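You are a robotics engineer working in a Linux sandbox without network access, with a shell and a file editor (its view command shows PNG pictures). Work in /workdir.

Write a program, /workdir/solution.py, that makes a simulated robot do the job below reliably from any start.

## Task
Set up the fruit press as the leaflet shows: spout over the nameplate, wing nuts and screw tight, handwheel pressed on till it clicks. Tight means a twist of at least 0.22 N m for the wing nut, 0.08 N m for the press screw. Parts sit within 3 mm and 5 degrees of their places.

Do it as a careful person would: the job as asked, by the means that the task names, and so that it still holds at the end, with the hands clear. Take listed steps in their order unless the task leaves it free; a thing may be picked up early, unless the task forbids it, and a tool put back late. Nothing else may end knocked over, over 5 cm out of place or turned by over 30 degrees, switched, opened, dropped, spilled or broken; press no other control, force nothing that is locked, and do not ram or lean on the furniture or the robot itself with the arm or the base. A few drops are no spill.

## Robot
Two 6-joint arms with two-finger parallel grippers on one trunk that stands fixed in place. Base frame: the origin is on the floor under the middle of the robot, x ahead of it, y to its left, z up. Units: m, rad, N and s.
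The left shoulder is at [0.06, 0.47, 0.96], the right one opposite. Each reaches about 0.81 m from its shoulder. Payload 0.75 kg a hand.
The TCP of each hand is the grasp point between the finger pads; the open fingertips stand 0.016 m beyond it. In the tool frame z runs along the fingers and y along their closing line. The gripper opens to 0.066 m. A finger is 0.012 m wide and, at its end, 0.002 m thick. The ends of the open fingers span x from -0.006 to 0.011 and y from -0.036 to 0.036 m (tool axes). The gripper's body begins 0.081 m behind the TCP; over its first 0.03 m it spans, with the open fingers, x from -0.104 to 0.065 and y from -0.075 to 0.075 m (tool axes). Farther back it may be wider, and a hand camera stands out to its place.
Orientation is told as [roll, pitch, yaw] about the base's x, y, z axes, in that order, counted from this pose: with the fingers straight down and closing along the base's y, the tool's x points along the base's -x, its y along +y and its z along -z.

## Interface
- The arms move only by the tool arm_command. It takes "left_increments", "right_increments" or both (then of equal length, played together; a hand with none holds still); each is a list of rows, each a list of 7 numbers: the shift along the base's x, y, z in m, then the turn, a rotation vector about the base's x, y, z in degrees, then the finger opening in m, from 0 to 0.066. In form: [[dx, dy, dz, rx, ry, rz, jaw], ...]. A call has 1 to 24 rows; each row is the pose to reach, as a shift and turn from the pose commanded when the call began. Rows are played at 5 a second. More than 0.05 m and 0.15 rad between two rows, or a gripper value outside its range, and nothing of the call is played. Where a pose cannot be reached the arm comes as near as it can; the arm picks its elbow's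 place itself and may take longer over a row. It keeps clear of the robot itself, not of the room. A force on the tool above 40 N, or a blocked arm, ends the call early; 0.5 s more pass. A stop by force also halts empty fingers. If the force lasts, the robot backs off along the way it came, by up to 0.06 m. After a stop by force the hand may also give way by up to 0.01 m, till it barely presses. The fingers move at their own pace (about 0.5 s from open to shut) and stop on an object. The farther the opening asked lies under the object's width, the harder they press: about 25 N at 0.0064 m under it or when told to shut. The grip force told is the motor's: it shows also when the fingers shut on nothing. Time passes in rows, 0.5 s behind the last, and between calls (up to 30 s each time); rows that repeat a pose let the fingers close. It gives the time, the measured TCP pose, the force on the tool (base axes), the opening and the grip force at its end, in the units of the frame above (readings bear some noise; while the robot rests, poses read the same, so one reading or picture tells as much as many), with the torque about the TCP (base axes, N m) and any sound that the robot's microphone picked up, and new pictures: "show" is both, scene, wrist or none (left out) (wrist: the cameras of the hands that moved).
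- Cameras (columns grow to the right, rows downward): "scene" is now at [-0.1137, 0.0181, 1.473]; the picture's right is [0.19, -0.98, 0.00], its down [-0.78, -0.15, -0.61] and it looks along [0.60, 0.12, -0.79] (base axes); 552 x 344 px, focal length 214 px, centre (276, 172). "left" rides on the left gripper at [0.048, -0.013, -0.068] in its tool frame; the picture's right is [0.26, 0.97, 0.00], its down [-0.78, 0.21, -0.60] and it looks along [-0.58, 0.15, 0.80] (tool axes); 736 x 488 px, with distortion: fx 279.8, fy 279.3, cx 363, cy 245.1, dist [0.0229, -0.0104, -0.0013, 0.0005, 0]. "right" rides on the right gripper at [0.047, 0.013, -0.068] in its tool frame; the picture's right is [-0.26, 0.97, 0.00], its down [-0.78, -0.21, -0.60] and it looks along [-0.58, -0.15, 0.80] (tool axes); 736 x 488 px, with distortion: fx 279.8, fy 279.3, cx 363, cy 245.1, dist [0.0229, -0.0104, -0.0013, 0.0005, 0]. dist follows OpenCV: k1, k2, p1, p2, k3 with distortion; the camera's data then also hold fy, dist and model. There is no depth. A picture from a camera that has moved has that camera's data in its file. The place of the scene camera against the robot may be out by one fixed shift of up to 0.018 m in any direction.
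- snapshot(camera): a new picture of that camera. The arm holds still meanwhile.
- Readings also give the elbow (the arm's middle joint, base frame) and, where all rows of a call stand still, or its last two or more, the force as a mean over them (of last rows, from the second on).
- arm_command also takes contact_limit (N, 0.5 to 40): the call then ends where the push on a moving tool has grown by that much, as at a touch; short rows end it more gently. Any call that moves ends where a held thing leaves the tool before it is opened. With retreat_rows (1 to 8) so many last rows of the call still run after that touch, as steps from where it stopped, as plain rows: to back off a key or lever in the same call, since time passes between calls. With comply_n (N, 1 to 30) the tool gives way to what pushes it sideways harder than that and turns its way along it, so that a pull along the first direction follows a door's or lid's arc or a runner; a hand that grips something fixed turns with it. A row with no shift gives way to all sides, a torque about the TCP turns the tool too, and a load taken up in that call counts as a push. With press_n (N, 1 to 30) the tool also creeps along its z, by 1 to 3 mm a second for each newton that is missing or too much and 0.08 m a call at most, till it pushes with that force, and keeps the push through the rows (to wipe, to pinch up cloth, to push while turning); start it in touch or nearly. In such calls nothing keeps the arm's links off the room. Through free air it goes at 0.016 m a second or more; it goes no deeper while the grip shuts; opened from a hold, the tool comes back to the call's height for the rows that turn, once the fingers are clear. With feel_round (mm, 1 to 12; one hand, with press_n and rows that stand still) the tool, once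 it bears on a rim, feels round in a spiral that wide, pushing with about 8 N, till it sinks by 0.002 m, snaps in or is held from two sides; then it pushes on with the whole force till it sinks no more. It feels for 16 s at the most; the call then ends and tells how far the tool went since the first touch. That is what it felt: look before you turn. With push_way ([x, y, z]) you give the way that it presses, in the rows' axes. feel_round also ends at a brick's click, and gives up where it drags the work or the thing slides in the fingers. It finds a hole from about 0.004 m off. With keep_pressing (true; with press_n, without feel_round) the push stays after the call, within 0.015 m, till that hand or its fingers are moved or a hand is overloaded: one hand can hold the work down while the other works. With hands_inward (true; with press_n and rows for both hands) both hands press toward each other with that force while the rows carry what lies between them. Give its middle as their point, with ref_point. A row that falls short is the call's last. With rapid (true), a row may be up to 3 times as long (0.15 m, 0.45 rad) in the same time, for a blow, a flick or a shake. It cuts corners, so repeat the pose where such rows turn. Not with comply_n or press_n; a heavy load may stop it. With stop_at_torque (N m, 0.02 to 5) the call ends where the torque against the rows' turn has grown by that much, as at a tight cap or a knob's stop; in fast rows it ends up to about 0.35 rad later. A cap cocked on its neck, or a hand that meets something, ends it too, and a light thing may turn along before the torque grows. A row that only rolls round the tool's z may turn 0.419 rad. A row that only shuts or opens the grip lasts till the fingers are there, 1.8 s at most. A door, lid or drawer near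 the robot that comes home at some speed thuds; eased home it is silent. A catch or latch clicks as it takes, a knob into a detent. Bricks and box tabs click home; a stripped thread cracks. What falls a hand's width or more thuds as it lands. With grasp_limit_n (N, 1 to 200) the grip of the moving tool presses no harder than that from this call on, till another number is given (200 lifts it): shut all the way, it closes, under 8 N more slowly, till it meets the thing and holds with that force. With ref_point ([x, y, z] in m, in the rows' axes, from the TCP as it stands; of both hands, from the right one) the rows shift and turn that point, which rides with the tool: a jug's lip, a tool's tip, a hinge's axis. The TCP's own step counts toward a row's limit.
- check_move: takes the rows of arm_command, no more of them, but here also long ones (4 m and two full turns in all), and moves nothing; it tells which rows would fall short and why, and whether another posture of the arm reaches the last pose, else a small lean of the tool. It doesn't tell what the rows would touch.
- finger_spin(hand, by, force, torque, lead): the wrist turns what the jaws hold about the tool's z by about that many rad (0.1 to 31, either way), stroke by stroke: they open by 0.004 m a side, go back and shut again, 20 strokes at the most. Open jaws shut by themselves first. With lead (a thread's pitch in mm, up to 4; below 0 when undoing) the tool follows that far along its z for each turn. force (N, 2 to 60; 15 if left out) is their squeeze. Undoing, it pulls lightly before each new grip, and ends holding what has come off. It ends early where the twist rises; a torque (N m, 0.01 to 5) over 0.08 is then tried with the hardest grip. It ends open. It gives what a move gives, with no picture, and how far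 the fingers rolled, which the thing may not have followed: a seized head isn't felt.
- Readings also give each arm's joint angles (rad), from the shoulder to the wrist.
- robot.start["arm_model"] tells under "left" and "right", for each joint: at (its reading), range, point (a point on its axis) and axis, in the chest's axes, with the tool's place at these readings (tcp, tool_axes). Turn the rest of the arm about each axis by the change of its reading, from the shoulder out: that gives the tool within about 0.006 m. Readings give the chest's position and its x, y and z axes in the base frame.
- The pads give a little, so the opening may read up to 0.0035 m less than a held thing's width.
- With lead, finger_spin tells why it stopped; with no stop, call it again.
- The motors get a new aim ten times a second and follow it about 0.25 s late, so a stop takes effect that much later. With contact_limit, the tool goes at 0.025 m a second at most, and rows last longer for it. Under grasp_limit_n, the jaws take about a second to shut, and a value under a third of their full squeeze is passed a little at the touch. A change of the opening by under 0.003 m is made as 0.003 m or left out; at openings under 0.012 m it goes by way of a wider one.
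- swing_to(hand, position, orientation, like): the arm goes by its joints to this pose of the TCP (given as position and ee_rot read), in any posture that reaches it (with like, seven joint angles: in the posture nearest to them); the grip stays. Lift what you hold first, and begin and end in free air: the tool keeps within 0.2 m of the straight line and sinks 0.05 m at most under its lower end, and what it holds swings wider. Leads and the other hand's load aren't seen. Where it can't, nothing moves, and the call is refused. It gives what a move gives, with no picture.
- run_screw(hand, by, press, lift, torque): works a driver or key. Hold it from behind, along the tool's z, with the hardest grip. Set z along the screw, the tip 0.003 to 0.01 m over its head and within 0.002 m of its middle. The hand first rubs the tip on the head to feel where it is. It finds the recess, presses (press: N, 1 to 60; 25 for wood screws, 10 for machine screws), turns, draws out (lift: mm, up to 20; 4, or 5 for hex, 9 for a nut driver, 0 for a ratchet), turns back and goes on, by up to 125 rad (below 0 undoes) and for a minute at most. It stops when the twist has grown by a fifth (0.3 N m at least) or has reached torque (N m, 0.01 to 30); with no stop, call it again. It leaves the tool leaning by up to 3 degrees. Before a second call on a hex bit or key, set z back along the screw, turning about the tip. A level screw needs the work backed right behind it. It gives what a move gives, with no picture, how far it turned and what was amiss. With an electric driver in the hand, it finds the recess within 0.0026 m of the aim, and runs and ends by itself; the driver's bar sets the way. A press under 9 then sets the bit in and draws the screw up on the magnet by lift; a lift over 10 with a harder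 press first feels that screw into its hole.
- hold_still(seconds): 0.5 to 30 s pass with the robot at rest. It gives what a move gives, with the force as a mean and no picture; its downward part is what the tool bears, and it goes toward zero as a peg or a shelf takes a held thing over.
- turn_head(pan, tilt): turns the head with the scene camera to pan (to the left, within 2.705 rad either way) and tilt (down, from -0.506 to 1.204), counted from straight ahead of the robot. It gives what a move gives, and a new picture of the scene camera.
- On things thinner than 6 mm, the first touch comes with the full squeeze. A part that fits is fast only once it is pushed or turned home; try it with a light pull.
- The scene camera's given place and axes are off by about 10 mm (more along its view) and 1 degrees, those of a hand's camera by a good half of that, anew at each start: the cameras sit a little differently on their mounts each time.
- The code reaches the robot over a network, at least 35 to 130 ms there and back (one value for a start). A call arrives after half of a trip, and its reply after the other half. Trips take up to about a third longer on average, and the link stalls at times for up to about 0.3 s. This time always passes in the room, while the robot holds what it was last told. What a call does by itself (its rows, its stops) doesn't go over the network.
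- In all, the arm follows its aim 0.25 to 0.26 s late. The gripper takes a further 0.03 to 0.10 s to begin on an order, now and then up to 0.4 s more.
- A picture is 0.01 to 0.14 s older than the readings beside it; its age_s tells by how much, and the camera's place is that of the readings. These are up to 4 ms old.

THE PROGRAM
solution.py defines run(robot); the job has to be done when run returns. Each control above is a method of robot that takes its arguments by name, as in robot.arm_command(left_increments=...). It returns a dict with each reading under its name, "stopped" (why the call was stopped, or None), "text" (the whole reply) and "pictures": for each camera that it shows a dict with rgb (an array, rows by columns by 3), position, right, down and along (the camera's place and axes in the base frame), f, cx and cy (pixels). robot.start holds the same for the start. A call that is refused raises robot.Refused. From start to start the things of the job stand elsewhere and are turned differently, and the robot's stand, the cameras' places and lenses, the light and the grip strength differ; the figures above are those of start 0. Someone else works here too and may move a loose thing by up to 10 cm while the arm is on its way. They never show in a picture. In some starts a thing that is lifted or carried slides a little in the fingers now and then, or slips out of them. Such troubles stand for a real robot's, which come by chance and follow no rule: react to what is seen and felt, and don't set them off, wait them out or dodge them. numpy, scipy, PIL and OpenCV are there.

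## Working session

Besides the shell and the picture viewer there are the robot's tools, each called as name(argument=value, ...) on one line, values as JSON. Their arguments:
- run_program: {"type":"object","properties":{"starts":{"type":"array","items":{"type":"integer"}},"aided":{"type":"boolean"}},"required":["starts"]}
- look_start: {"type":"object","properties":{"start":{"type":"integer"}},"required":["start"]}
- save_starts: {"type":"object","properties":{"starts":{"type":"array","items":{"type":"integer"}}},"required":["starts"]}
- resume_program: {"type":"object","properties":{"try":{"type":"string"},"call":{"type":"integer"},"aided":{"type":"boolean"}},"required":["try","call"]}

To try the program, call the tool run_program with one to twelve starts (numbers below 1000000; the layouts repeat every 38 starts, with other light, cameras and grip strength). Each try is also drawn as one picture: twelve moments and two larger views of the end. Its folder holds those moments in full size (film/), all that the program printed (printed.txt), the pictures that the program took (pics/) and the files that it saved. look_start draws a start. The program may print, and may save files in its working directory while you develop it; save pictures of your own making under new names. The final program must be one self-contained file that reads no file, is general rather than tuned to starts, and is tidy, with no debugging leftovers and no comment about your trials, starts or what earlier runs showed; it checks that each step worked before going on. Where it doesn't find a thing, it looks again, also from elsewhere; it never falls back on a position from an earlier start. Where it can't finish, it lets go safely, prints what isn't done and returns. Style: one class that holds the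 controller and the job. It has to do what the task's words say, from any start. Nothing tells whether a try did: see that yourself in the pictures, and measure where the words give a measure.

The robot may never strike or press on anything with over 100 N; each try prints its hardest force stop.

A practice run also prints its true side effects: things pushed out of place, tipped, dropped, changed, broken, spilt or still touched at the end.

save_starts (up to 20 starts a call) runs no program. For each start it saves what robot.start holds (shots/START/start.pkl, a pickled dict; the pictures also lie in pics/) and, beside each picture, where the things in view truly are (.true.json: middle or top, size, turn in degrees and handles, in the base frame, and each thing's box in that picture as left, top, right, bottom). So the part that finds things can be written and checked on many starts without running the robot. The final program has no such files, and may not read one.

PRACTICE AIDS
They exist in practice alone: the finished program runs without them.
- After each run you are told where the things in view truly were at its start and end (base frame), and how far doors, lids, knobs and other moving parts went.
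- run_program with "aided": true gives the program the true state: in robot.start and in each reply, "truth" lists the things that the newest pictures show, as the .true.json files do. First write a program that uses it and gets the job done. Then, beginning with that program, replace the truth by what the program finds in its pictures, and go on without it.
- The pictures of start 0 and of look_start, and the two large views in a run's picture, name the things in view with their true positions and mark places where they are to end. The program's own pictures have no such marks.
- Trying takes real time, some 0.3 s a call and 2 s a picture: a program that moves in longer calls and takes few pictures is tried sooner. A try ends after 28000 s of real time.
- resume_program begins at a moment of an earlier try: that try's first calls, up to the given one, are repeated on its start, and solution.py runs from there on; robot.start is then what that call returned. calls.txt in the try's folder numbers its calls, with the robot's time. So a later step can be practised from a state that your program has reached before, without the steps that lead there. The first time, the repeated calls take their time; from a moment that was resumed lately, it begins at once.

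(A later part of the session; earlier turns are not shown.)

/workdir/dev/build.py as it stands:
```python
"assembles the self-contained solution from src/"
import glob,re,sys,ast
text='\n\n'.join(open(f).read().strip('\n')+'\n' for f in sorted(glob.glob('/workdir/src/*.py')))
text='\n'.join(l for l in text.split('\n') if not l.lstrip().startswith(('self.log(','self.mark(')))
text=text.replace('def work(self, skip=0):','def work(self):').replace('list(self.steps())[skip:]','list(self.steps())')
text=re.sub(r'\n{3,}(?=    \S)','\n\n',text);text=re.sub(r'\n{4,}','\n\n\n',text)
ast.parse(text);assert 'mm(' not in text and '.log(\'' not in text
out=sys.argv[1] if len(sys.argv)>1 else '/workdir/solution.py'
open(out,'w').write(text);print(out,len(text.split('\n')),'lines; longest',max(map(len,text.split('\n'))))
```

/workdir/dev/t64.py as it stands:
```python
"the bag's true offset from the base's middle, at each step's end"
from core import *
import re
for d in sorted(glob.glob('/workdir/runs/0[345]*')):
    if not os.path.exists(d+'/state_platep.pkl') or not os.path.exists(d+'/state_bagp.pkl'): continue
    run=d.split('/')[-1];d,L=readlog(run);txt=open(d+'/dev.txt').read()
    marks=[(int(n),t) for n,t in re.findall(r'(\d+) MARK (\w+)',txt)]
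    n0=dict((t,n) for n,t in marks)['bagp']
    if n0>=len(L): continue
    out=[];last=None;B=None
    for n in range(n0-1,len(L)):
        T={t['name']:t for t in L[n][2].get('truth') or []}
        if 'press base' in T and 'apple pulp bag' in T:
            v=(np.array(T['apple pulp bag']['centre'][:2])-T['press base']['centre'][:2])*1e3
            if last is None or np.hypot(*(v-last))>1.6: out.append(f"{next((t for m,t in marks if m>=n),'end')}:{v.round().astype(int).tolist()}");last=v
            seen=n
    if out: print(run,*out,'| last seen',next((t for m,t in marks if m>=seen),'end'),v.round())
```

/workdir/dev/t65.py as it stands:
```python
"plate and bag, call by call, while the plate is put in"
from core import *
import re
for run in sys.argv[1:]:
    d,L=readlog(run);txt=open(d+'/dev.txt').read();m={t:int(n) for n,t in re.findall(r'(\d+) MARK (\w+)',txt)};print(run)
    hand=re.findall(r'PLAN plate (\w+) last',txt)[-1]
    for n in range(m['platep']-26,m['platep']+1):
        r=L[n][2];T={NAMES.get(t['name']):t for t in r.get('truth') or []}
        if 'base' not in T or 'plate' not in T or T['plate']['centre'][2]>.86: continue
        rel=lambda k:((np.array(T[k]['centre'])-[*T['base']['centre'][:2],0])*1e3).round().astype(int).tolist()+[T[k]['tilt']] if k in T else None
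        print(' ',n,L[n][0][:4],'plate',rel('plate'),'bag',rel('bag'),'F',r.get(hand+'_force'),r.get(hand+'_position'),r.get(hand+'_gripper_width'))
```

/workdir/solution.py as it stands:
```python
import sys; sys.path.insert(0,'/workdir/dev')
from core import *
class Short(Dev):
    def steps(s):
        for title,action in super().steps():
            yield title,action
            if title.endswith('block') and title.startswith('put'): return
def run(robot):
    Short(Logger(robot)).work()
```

View /workdir/dev/v.png

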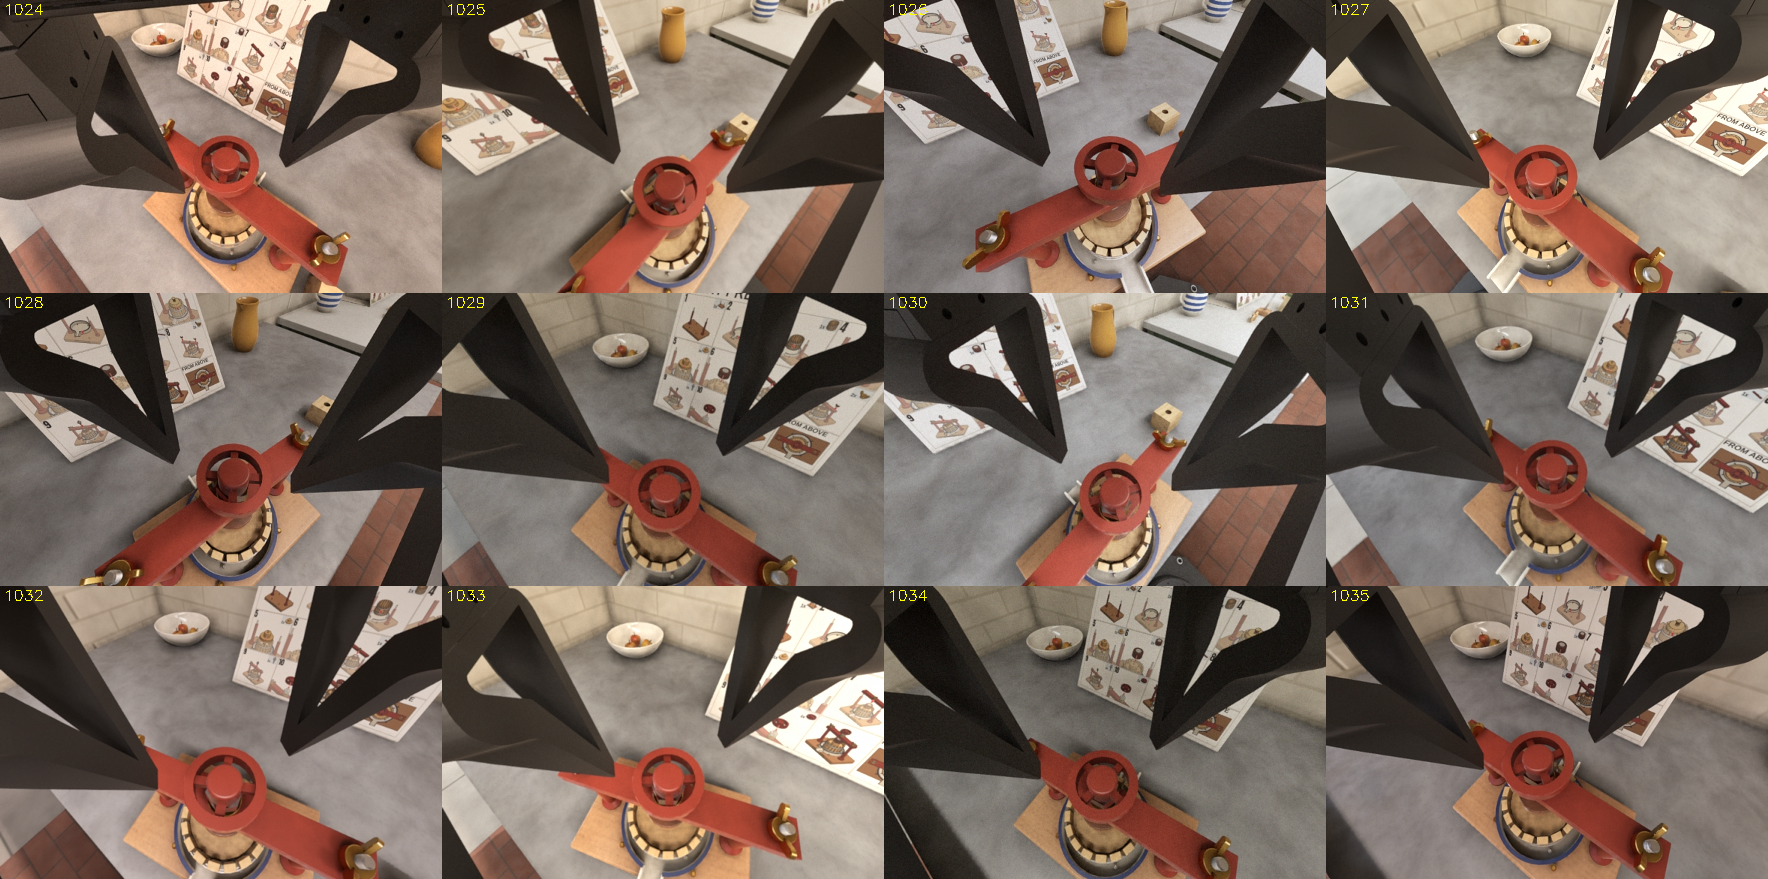

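View /workdir/runs/057_start1032/film.png

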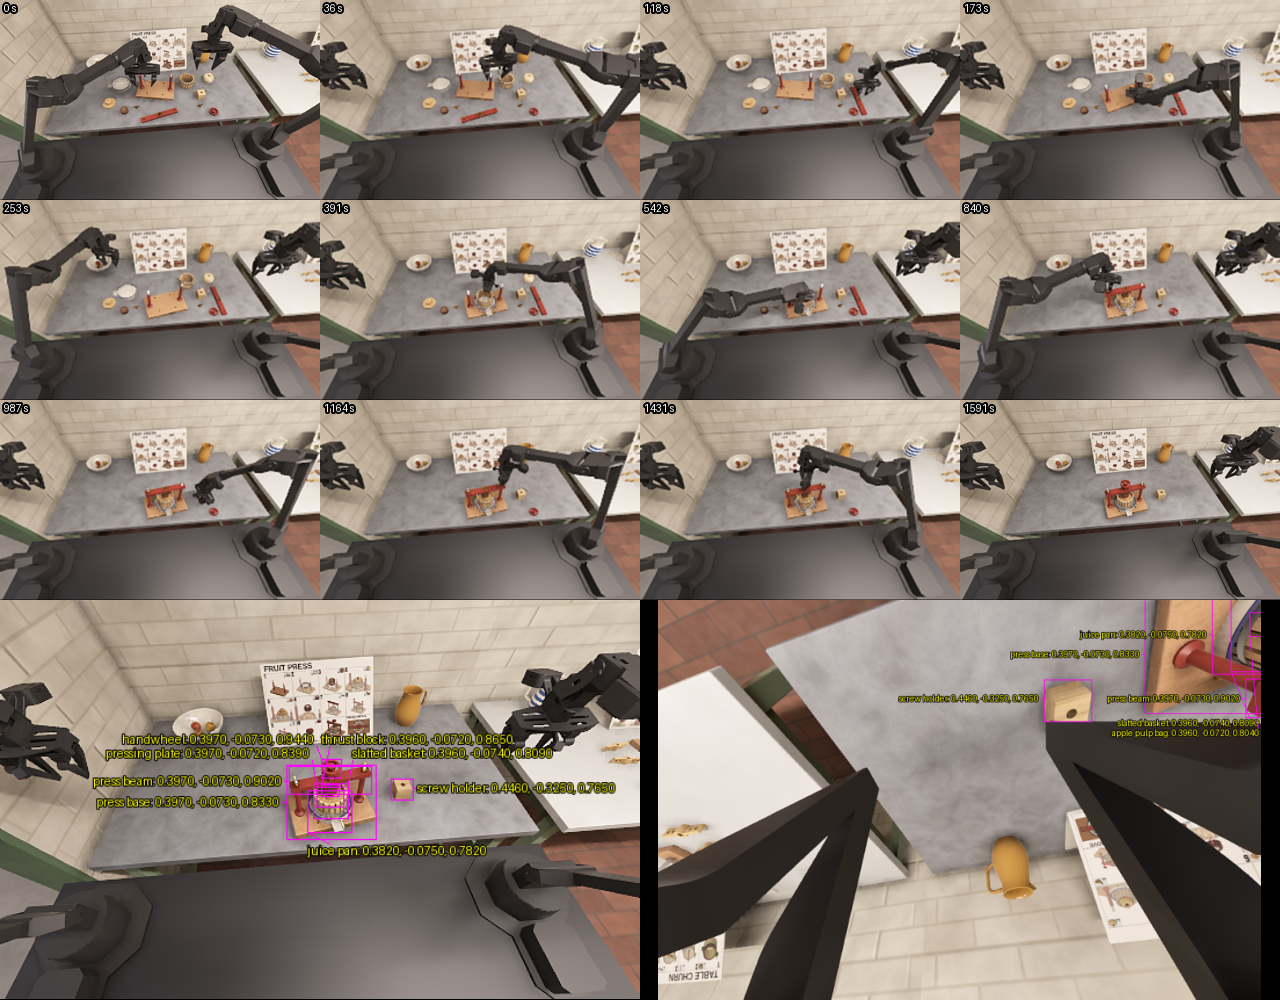

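run_program(starts=[418,419,420,421,422,423,424,426], aided=true)

```text
start 418: the program ran to its end; ended at 516 s after 336 calls; force stops 0; side effects: none; picture: runs/058_start418/film.png
truly, at the start (base frame, m): press base middle [0.58, 0.089, 0.833], turned -100.0 degrees; juice pan middle [0.633, 0.354, 0.752], turned 106.0 degrees; slatted basket middle [0.67, -0.123, 0.775], turned -87.0 degrees; apple pulp bag middle [0.675, -0.282, 0.77], turned 57.0 degrees; pressing plate middle [0.632, 0.524, 0.763], turned 24.0 degrees; thrust block middle [0.44, 0.34, 0.753], turned 38.0 degrees; press beam middle [0.412, 0.063, 0.752], turned -98.0 degrees; wing nut middle [0.43, 0.501, 0.75], turned -102.0 degrees; wing nut middle [0.482, -0.371, 0.75], turned -67.0 degrees; press screw middle [0.555, -0.255, 0.751], turned 173.0 degrees; handwheel middle [0.436, -0.142, 0.75], turned 169.0 degrees; screw holder middle [0.546, -0.175, 0.765], turned -90.0 degrees
truly, at the end (base frame, m): press base middle [0.434, 0.063, 0.833], turned -101.0 degrees; juice pan middle [0.419, 0.065, 0.782], turned -101.0 degrees; slatted basket middle [0.434, 0.062, 0.809], turned -82.0 degrees; pressing plate middle [0.434, 0.063, 0.839], turned -20.0 degrees; thrust block middle [0.434, 0.063, 0.865], turned 2.0 degrees; press beam middle [0.466, 0.449, 0.752], turned 1.0 degrees; wing nut middle [0.43, 0.501, 0.75], turned -102.0 degrees; wing nut middle [0.482, -0.371, 0.75], turned -67.0 degrees; press screw middle [0.555, -0.255, 0.751], turned 173.0 degrees; handwheel middle [0.436, -0.142, 0.75], turned 169.0 degrees
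The fruit press is set up.

start 419: the program ran to its end; ended at 500 s after 334 calls; force stops 0; side effects: none; picture: runs/058_start419/film.png
truly, at the start (base frame, m): press base middle [0.517, -0.043, 0.833], turned -94.0 degrees; juice pan middle [0.581, 0.215, 0.752], turned -60.0 degrees; slatted basket middle [0.33, -0.384, 0.775], turned -169.0 degrees; apple pulp bag middle [0.566, -0.452, 0.77], turned -21.0 degrees; pressing plate middle [0.497, 0.39, 0.763], turned -71.0 degrees; thrust block middle [0.391, 0.279, 0.753], turned -103.0 degrees; press beam middle [0.352, 0.0, 0.752], turned -99.0 degrees; wing nut middle [0.366, 0.39, 0.75], turned -120.0 degrees; wing nut middle [0.592, -0.339, 0.75], turned 37.0 degrees; press screw middle [0.366, -0.217, 0.751], turned -87.0 degrees; handwheel middle [0.405, -0.501, 0.75], turned 62.0 degrees; screw holder middle [0.446, -0.325, 0.765], turned -90.0 degrees
truly, at the end (base frame, m): press base middle [0.382, -0.046, 0.833], turned -91.0 degrees; juice pan middle [0.367, -0.046, 0.782], turned -91.0 degrees; slatted basket middle [0.382, -0.046, 0.809], turned -98.0 degrees; apple pulp bag middle [0.382, -0.046, 0.804], turned 10.0 degrees; pressing plate middle [0.382, -0.046, 0.839], turned -130.0 degrees; thrust block middle [0.381, -0.047, 0.865], turned 177.0 degrees; press beam middle [0.382, 0.174, 0.752], turned -23.0 degrees; wing nut middle [0.366, 0.39, 0.75], turned -120.0 degrees; wing nut middle [0.592, -0.339, 0.75], turned 37.0 degrees; press screw middle [0.395, -0.245, 0.751], turned -1.0 degrees; handwheel middle [0.405, -0.501, 0.75], turned 62.0 degrees; screw holder middle [0.446, -0.325, 0.765], turned -90.0 degrees
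The fruit press is set up.

start 420: the program ran to its end; ended at 590 s after 365 calls; force stops 0; side effects: none; picture: runs/058_start420/film.png
truly, at the start (base frame, m): press base middle [0.519, 0.024, 0.833], turned 106.0 degrees; juice pan middle [0.526, 0.358, 0.752], turned 165.0 degrees; slatted basket middle [0.424, -0.214, 0.775], turned 32.0 degrees; apple pulp bag middle [0.58, -0.381, 0.77], turned -79.0 degrees; pressing plate middle [0.329, 0.408, 0.763], turned 174.0 degrees; thrust block middle [0.334, 0.309, 0.753], turned -134.0 degrees; press beam middle [0.301, 0.027, 0.752], turned -89.0 degrees; wing nut middle [0.342, 0.211, 0.75], turned 28.0 degrees; wing nut middle [0.453, -0.412, 0.75], turned -7.0 degrees; press screw middle [0.296, -0.438, 0.751], turned 91.0 degrees; handwheel middle [0.296, -0.279, 0.75], turned 5.0 degrees; screw holder middle [0.396, -0.325, 0.765], turned -90.0 degrees; fruit press leaflet middle [0.762, -0.027, 0.873], turned -93.0 degrees
truly, at the end (base frame, m): press base middle [0.362, 0.012, 0.833], turned 83.0 degrees; juice pan middle [0.377, 0.009, 0.782], turned 84.0 degrees; slatted basket middle [0.362, 0.012, 0.809], turned 98.0 degrees; pressing plate middle [0.362, 0.012, 0.839], turned 133.0 degrees; thrust block middle [0.362, 0.012, 0.865], turned -158.0 degrees; press beam middle [0.546, 0.217, 0.752], turned -23.0 degrees; wing nut middle [0.453, -0.412, 0.75], turned -7.0 degrees; press screw middle [0.296, -0.438, 0.751], turned 91.0 degrees; handwheel middle [0.296, -0.279, 0.75], turned 5.0 degrees; screw holder middle [0.396, -0.325, 0.765], turned -90.0 degrees
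put on the pan: the pan does not sit in its place
The fruit press is set up.

start 421: the program ran to its end; ended at 463 s after 301 calls; force stops 0; side effects: none; picture: runs/058_start421/film.png
truly, at the start (base frame, m): press base middle [0.472, -0.047, 0.833], turned -94.0 degrees; juice pan middle [0.5, 0.214, 0.752], turned -94.0 degrees; slatted basket middle [0.543, -0.264, 0.775], turned -104.0 degrees; apple pulp bag middle [0.608, -0.479, 0.77], turned -80.0 degrees; pressing plate middle [0.306, 0.26, 0.763], turned -142.0 degrees; thrust block middle [0.513, 0.42, 0.753], turned 62.0 degrees; press beam middle [0.319, 0.003, 0.752], turned -87.0 degrees; wing nut middle [0.393, -0.245, 0.75], turned 51.0 degrees; wing nut middle [0.336, -0.397, 0.75], turned 137.0 degrees; press screw middle [0.279, -0.245, 0.751], turned 129.0 degrees; handwheel middle [0.315, -0.487, 0.75], turned -1.0 degrees; screw holder middle [0.396, -0.325, 0.765], turned -90.0 degrees; fruit press leaflet middle [0.765, -0.035, 0.873], turned -87.0 degrees
truly, at the end (base frame, m): press base middle [0.404, -0.056, 0.833], turned -86.0 degrees; juice pan middle [0.389, -0.058, 0.782], turned -86.0 degrees; slatted basket middle [0.404, -0.056, 0.809], turned -52.0 degrees; apple pulp bag middle [0.404, -0.055, 0.804], turned -48.0 degrees; pressing plate middle [0.404, -0.057, 0.839], turned 52.0 degrees; thrust block middle [0.404, -0.057, 0.865], turned -25.0 degrees; press beam middle [0.527, 0.337, 0.752], turned -22.0 degrees; wing nut middle [0.393, -0.245, 0.75], turned 51.0 degrees; wing nut middle [0.336, -0.397, 0.75], turned 137.0 degrees; press screw middle [0.279, -0.245, 0.751], turned 129.0 degrees; handwheel middle [0.315, -0.487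, 0.75], turned -1.0 degrees; screw holder middle [0.396, -0.325, 0.765], turned -90.0 degrees
The fruit press is set up.

start 422: the program ran to its end; ended at 518 s after 335 calls; force stops 0; side effects: none; picture: runs/058_start422/film.png
truly, at the start (base frame, m): press base middle [0.545, 0.11, 0.833], turned 179.0 degrees; juice pan middle [0.567, 0.346, 0.752], turned -70.0 degrees; slatted basket middle [0.563, -0.133, 0.775], turned 79.0 degrees; apple pulp bag middle [0.591, -0.344, 0.77], turned 70.0 degrees; pressing plate middle [0.471, 0.524, 0.763], turned 61.0 degrees; thrust block middle [0.411, 0.34, 0.753], turned -18.0 degrees; press beam middle [0.355, 0.072, 0.752], turned 99.0 degrees; wing nut middle [0.312, 0.312, 0.75], turned 70.0 degrees; wing nut middle [0.325, -0.167, 0.75], turned 101.0 degrees; press screw middle [0.437, -0.346, 0.751], turned 159.0 degrees; handwheel middle [0.393, -0.145, 0.75], turned 31.0 degrees; screw holder middle [0.446, -0.225, 0.765], turned -90.0 degrees
truly, at the end (base frame, m): press base middle [0.348, 0.047, 0.833], turned 95.0 degrees; juice pan middle [0.363, 0.049, 0.782], turned 95.0 degrees; slatted basket middle [0.349, 0.047, 0.809], turned 114.0 degrees; pressing plate middle [0.348, 0.046, 0.839], turned 5.0 degrees; thrust block middle [0.349, 0.046, 0.865], turned -58.0 degrees; press beam middle [0.374, 0.424, 0.752], turned -180.0 degrees; wing nut middle [0.312, 0.312, 0.75], turned 70.0 degrees; wing nut middle [0.325, -0.167, 0.75], turned 101.0 degrees; press screw middle [0.437, -0.346, 0.751], turned 159.0 degrees; handwheel middle [0.393, -0.145, 0.75], turned 31.0 degrees; screw holder middle [0.446, -0.225, 0.765], turned -90.0 degrees
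The fruit press is set up.

start 423: the program ran to its end; ended at 604 s after 387 calls; force stops 0; side effects: none; picture: runs/058_start423/film.png
truly, at the start (base frame, m): press base middle [0.505, 0.006, 0.833], turned -81.0 degrees; juice pan middle [0.503, 0.265, 0.752], turned -171.0 degrees; slatted basket middle [0.551, -0.459, 0.775], turned 118.0 degrees; apple pulp bag middle [0.245, -0.339, 0.77], turned -127.0 degrees; pressing plate middle [0.438, 0.467, 0.763], turned 75.0 degrees; thrust block middle [0.313, 0.291, 0.753], turned -109.0 degrees; press beam middle [0.298, 0.126, 0.752], turned 65.0 degrees; wing nut middle [0.361, -0.104, 0.75], turned 7.0 degrees; wing nut middle [0.343, -0.043, 0.75], turned -23.0 degrees; press screw middle [0.327, -0.476, 0.751], turned -132.0 degrees; handwheel middle [0.276, -0.169, 0.75], turned 168.0 degrees; screw holder middle [0.396, -0.325, 0.765], turned -90.0 degrees
truly, at the end (base frame, m): press base middle [0.407, -0.054, 0.833], turned -92.0 degrees; juice pan middle [0.391, -0.054, 0.782], turned -93.0 degrees; slatted basket middle [0.407, -0.053, 0.809], turned 176.0 degrees; apple pulp bag middle [0.408, -0.054, 0.804], turned -132.0 degrees; pressing plate middle [0.407, -0.054, 0.839], turned 55.0 degrees; thrust block middle [0.407, -0.054, 0.865], turned 68.0 degrees; press beam middle [0.298, 0.126, 0.752], turned 65.0 degrees; wing nut middle [0.43, -0.467, 0.75], turned 0.0 degrees; wing nut middle [0.577, -0.302, 0.75], turned 24.0 degrees; press screw middle [0.327, -0.476, 0.751], turned -132.0 degrees; handwheel middle [0.276, -0.169, 0.75], turned 168.0 degrees; screw holder middle [0.396, -0.325, 0.765], turned -90.0 degrees
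put on the plate: the hand was stopped
put on the plate: the arm was stopped on its way
The fruit press is set up.

start 424: the program ran to its end; ended at 575 s after 368 calls; force stops 0; side effects: none; picture: runs/058_start424/film.png
truly, at the start (base frame, m): press base middle [0.527, -0.024, 0.833], turned -101.0 degrees; juice pan middle [0.61, 0.246, 0.752], turned -177.0 degrees; slatted basket middle [0.569, -0.249, 0.775], turned 90.0 degrees; apple pulp bag middle [0.606, -0.43, 0.77], turned -103.0 degrees; pressing plate middle [0.444, 0.298, 0.763], turned 81.0 degrees; thrust block middle [0.374, 0.19, 0.753], turned 15.0 degrees; press beam middle [0.32, -0.032, 0.752], turned -76.0 degrees; wing nut middle [0.395, 0.115, 0.75], turned 94.0 degrees; wing nut middle [0.369, -0.303, 0.75], turned 106.0 degrees; press screw middle [0.501, -0.374, 0.751], turned -111.0 degrees; handwheel middle [0.313, -0.377, 0.75], turned 167.0 degrees; screw holder middle [0.446, -0.325, 0.765], turned -90.0 degrees
truly, at the end (base frame, m): press base middle [0.352, -0.091, 0.833], turned -82.0 degrees; juice pan middle [0.338, -0.092, 0.782], turned -82.0 degrees; slatted basket middle [0.351, -0.09, 0.809], turned 145.0 degrees; apple pulp bag middle [0.351, -0.09, 0.804], turned -60.0 degrees; pressing plate middle [0.352, -0.089, 0.839], turned -88.0 degrees; thrust block middle [0.352, -0.09, 0.865], turned -38.0 degrees; press beam middle [0.421, -0.439, 0.752], turned -180.0 degrees; wing nut middle [0.395, 0.115, 0.75], turned 94.0 degrees; wing nut middle [0.369, -0.303, 0.75], turned 106.0 degrees; press screw middle [0.501, -0.374, 0.751], turned -111.0 degrees; handwheel middle [0.313, -0.377, 0.75], turned 167.0 degrees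; screw holder middle [0.446, -0.325, 0.765], turned -90.0 degrees
The fruit press is set up.

start 426: the program ran to its end; ended at 612 s after 379 calls; force stops 0; side effects: none; picture: runs/058_start426/film.png
truly, at the start (base frame, m): press base middle [0.461, -0.066, 0.833], turned 73.0 degrees; juice pan middle [0.476, 0.267, 0.752], turned -38.0 degrees; slatted basket middle [0.523, -0.296, 0.775], turned 83.0 degrees; apple pulp bag middle [0.541, -0.502, 0.77], turned -175.0 degrees; pressing plate middle [0.317, 0.457, 0.763], turned 115.0 degrees; thrust block middle [0.235, 0.274, 0.753], turned 81.0 degrees; press beam middle [0.246, 0.073, 0.752], turned 123.0 degrees; wing nut middle [0.584, 0.117, 0.75], turned -38.0 degrees; wing nut middle [0.245, -0.198, 0.75], turned -82.0 degrees; press screw middle [0.223, -0.118, 0.751], turned -51.0 degrees; handwheel middle [0.332, -0.471, 0.75], turned -147.0 degrees; screw holder middle [0.346, -0.325, 0.765], turned -90.0 degrees; fruit press leaflet middle [0.733, 0.02, 0.873], turned -90.0 degrees
truly, at the end (base frame, m): press base middle [0.401, -0.049, 0.833], turned 100.0 degrees; juice pan middle [0.416, -0.047, 0.782], turned 100.0 degrees; slatted basket middle [0.401, -0.049, 0.809], turned 165.0 degrees; pressing plate middle [0.401, -0.048, 0.839], turned -84.0 degrees; thrust block middle [0.4, -0.049, 0.865], turned -163.0 degrees; press beam middle [0.385, 0.163, 0.752], turned 157.0 degrees; wing nut middle [0.584, 0.117, 0.75], turned -38.0 degrees; wing nut middle [0.245, -0.198, 0.75], turned -82.0 degrees; press screw middle [0.44, -0.514, 0.751], turned -68.0 degrees; handwheel middle [0.332, -0.471, 0.75], turned -147.0 degrees; screw holder middle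 [0.346, -0.325, 0.765], turned -90.0 degrees
draw the base within reach: the arm was stopped on its way
put on the basket: the arm was stopped on its way
The fruit press is set up.
```

```bash
cd /workdir; python3 dev/build.py; cd dev; python3 t64.py | grep ^058; for d in ../runs/058*; do echo $(basename $d) $(grep -E "SEATED (plate|block)" $d/dev.txt | cut -d' ' -f3- | sed 's/\] .*/]/' | tr -s ' '); done; python3 t65.py 058_start418 058_start424 058_start426| cut -c1-130
```

```text
/workdir/solution.py 2289 lines; longest 137
058_start418 bagp:[1, 0] | last seen withdraww [1. 0.]
058_start419 bagp:[0, 0] | last seen withdraww [0. 0.]
058_start420 bagp:[0, -1] | last seen withdraww [ 0. -1.]
058_start421 bagp:[0, 1] | last seen withdraww [0. 1.]
058_start422 bagp:[0, 1] | last seen withdraww [0. 1.]
058_start423 bagp:[1, -1] | last seen withdraww [1. 0.]
058_start424 bagp:[-1, 1] | last seen withdraww [-1.  1.]
058_start426 bagp:[0, 0] | last seen withdraww [-1.  0.]
058_start418 plate [-0.3 0.7 -0.8 0. -0.4 60. ] block [-0.2 0. -0.4 -0.4 0.2 45. ]
058_start419 plate [ 0.1 -0.7 -0.3 0.1 -0. 15. ] block [ 1.2 -0.3 -1.2 -0.2 -0.3 30.1]
058_start420 plate [ 0.4 -0.3 -0.4 -0.4 -0. -134.9] block [ 0.7 0.4 -0.2 0.2 1.4 -134.9]
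058_start421 plate [ -0.1 1.1 -0.5 -0.2 0.1 -119.7] block [ 0.6 0.5 -0.5 0. 0.5 30.3]
058_start422 plate [ -0.6 0.6 -0.1 0.2 0. -150.1] block [ -0.9 -0.2 -0.4 0.6 0.5 -149.9]
058_start423 plate [ 1.2 0. 1.3 -0.7 0.3 -124.8] block [ 0.6 0.3 -1.5 0.4 0.4 -119.8]
058_start424 plate [ -1.2 0.4 -0.5 -0.1 -0.2 -120. ] block [-0.2 -0.3 -1.1 -0.2 0.2 30. ]
058_start426 plate [ 0.5 -0.5 -0.6 -0.2 -0.3 60.2] block [ 1.1 0.7 0.3 1.9 0.4 -149.9]
058_start418
  277 arm_ plate [198, 461, 763, 0] bag [1, 0, 804, 0] F [-6.1, 0.0, 0.4] [0.6313, 0.5258, 0.775] 0.0581
  278 arm_ plate [197, 462, 763, 0] bag [1, 0, 804, 0] F [-6.4, -1.0, 1.7] [0.6313, 0.5254, 0.775] 0.041
  279 arm_ plate [196, 462, 795, 0] bag [1, 0, 804, 0] F [-0.2, -0.7, -2.2] [0.6303, 0.5252, 0.8065] 0.041
  280 snap plate [196, 462, 795, 0] bag [1, 0, 804, 0] F None None None
  290 arm_ plate [-1, -1, 859, 1] bag [1, 0, 804, 0] F [-2.2, 2.6, -0.1] [0.4355, 0.0678, 0.8704] 0.041
  291 arm_ plate [0, -1, 857, 1] bag [1, 0, 804, 0] F [1.8, -1.2, 0.7] [0.4358, 0.0677, 0.8685] 0.041
  292 arm_ plate [0, -1, 846, 1] bag [1, 0, 804, 0] F [-0.6, 0.5, -0.2] [0.436, 0.0676, 0.8578] 0.041
  293 arm_ plate [0, -1, 845, 1] bag [1, 0, 804, 0] F [-0.6, 1.0, 1.8] [0.4359, 0.0671, 0.8567] 0.041
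  294 arm_ plate [0, -2, 844, 0] bag [1, 0, 804, 0] F [1.0, -1.3, -0.3] [0.436, 0.0667, 0.8562] 0.041
  295 arm_ plate [0, -1, 842, 1] bag [1, 0, 804, 0] F [0.8, -0.6, 0.3] [0.4363, 0.0676, 0.8537] 0.041
  296 arm_ plate [0, -1, 842, 1] bag [1, 0, 804, 0] F [1.0, 0.3, 0.2] [0.4362, 0.0677, 0.8533] 0.041
  297 arm_ plate [1, 0, 840, 1] bag [1, 0, 804, 0] F [-0.4, 1.2, 0.2] [0.4366, 0.0687, 0.8521] 0.041
  298 snap plate [1, 0, 840, 1] bag [1, 0, 804, 0] F None None None
  299 arm_ plate [1, 0, 840, 1] bag [1, 0, 804, 0] F [-0.9, 1.7, -1.2] [0.4366, 0.0687, 0.8517] 0.041
  300 arm_ plate [1, 0, 839, 0] bag [1, 0, 804, 0] F [0.6, -1.7, -0.5] [0.4367, 0.0687, 0.8518] 0.0499
  301 arm_ plate [1, 0, 839, 0] bag [1, 0, 804, 0] F [-0.2, -0.4, -1.9] [0.4362, 0.0689, 0.8744] 0.0499
  302 arm_ plate [1, 0, 839, 0] bag [1, 0, 804, 0] F [0.9, -0.6, -3.4] [0.436, 0.0689, 0.9104] 0.0499
  303 snap plate [1, 0, 839, 0] bag [1, 0, 804, 0] F None None None
058_start424
  301 snap plate [91, 390, 794, 1] bag [-1, 1, 804, 0] F None None None
  314 arm_ plate [-1, 2, 857, 0] bag [-1, 1, 804, 0] F [1.6, -1.3, 0.1] [0.3454, -0.0878, 0.8691] 0.0407
  315 arm_ plate [-1, 2, 846, 0] bag [-1, 1, 804, 0] F [-1.1, 1.4, 0.5] [0.3455, -0.0883, 0.8587] 0.0407
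  316 arm_ plate [-1, 1, 845, 0] bag [-1, 1, 804, 0] F [0.0, -0.9, 1.4] [0.3457, -0.0889, 0.8581] 0.0407
  317 arm_ plate [-1, 1, 845, 0] bag [-1, 1, 804, 0] F [0.5, -0.5, 0.7] [0.3458, -0.0889, 0.8577] 0.0407
  318 arm_ plate [-1, 1, 844, 0] bag [-1, 1, 804, 0] F [-0.6, -0.6, 0.3] [0.346, -0.0889, 0.857] 0.0407
  319 arm_ plate [-1, 1, 843, 0] bag [-1, 1, 804, 0] F [-1.3, 0.5, 0.7] [0.3459, -0.0888, 0.8561] 0.0407
  320 arm_ plate [-1, 1, 839, 0] bag [-1, 1, 804, 0] F [0.6, -0.5, 2.2] [0.3457, -0.0886, 0.8516] 0.0407
  321 snap plate [-1, 1, 839, 0] bag [-1, 1, 804, 0] F None None None
  322 arm_ plate [0, 1, 839, 0] bag [-1, 1, 804, 0] F [-1.2, 2.0, -0.3] [0.3469, -0.0883, 0.8517] 0.0407
  323 arm_ plate [0, 2, 839, 0] bag [-1, 1, 804, 0] F [1.4, -2.8, -0.2] [0.3468, -0.0879, 0.8516] 0.0407
  324 arm_ plate [0, 2, 839, 0] bag [-1, 1, 804, 0] F [-0.1, 1.7, -0.5] [0.3469, -0.0879, 0.8517] 0.0497
  325 arm_ plate [0, 2, 839, 0] bag [-1, 1, 804, 0] F [0.7, -2.5, -2.8] [0.3471, -0.087, 0.8754] 0.0497
  326 arm_ plate [0, 2, 839, 0] bag [-1, 1, 804, 0] F [0.5, -1.4, -2.2] [0.3472, -0.0872, 0.9105] 0.0497
  327 snap plate [0, 2, 839, 0] bag [-1, 1, 804, 0] F None None None
058_start426
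  314 arm_ plate [-84, 506, 763, 0] bag [0, 0, 804, 0] F [-0.5, -0.1, 0.8] [0.3219, 0.4589, 0.7725] 0.0578
  315 arm_ plate [-84, 506, 763, 0] bag [0, 0, 804, 0] F [-0.3, 0.1, 1.2] [0.3221, 0.4588, 0.7714] 0.0578
  316 arm_ plate [-84, 507, 763, 0] bag [0, 0, 804, 0] F [1.0, 0.6, 5.1] [0.3216, 0.4589, 0.771] 0.0405
  317 arm_ plate [-84, 507, 793, 1] bag [0, 0, 804, 0] F [-0.3, 0.2, -3.9] [0.322, 0.4588, 0.8017] 0.0405
  318 snap plate [-83, 507, 793, 1] bag [0, 0, 804, 0] F None None None
  331 arm_ plate [-1, 0, 859, 0] bag [0, 0, 804, 0] F [0.0, -0.8, 0.9] [0.3903, -0.0552, 0.8716] 0.0405
  332 arm_ plate [1, 2, 856, 1] bag [0, 0, 804, 0] F [0.4, -0.5, 0.7] [0.3918, -0.0538, 0.8692] 0.0405
  333 arm_ plate [-1, 1, 843, 0] bag [0, 0, 804, 0] F [0.6, -1.1, 1.0] [0.3905, -0.0552, 0.8558] 0.0405
  334 arm_ plate [0, 1, 841, 1] bag [0, 0, 804, 0] F [0.2, -1.3, -0.4] [0.3914, -0.0552, 0.8535] 0.0405
  335 snap plate [0, 1, 841, 1] bag [0, 0, 804, 0] F None None None
  336 arm_ plate [0, 1, 840, 0] bag [0, 0, 804, 0] F [-1.0, 1.8, -0.6] [0.3913, -0.055, 0.8533] 0.0405
  337 arm_ plate [0, 1, 839, 0] bag [-1, 0, 804, 0] F [0.0, 1.3, -1.3] [0.3912, -0.055, 0.8535] 0.0507
  338 arm_ plate [0, 1, 839, 0] bag [-1, 0, 804, 0] F [0.5, -1.9, -2.6] [0.3901, -0.0541, 0.8765] 0.0507
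  339 arm_ plate [0, 1, 839, 0] bag [-1, 0, 804, 0] F [1.5, -0.9, -1.6] [0.3911, -0.0555, 0.9133] 0.0507
  340 snap plate [0, 1, 839, 0] bag [-1, 0, 804, 0] F None None None
```

```bash
cd /workdir; cp -r src data/src059; cp solution.py data/sol059.py; diff data/sol057.py solution.py; python3 -c "import solution; print('ok')"
```

```text
2049c2049,2050
<         """Lowers the held part into its place, feeling round where it catches, and centres it within its play."""
---
>         """Lowers the held part into its place, feeling round where it catches, and centres it within its play.  What
>         rests on the bag is not pressed down, since that could squeeze the bag aside."""
2054c2055
<                 self.descend(hand, goal(-0.002), 0.005)
---
>                 self.descend(hand, goal(0.0005 if name in ("plate", "block") else -0.002), 0.005)
2059c2060
<                     miss = offset(self.tool(hand), goal(min(max(height, 0) + 0.001, spec.proud + 0.003)))
---
>                     miss = offset(self.tool(hand), goal(min(max(height, 0) + 0.001, spec.proud + 0.002)))
ok
```

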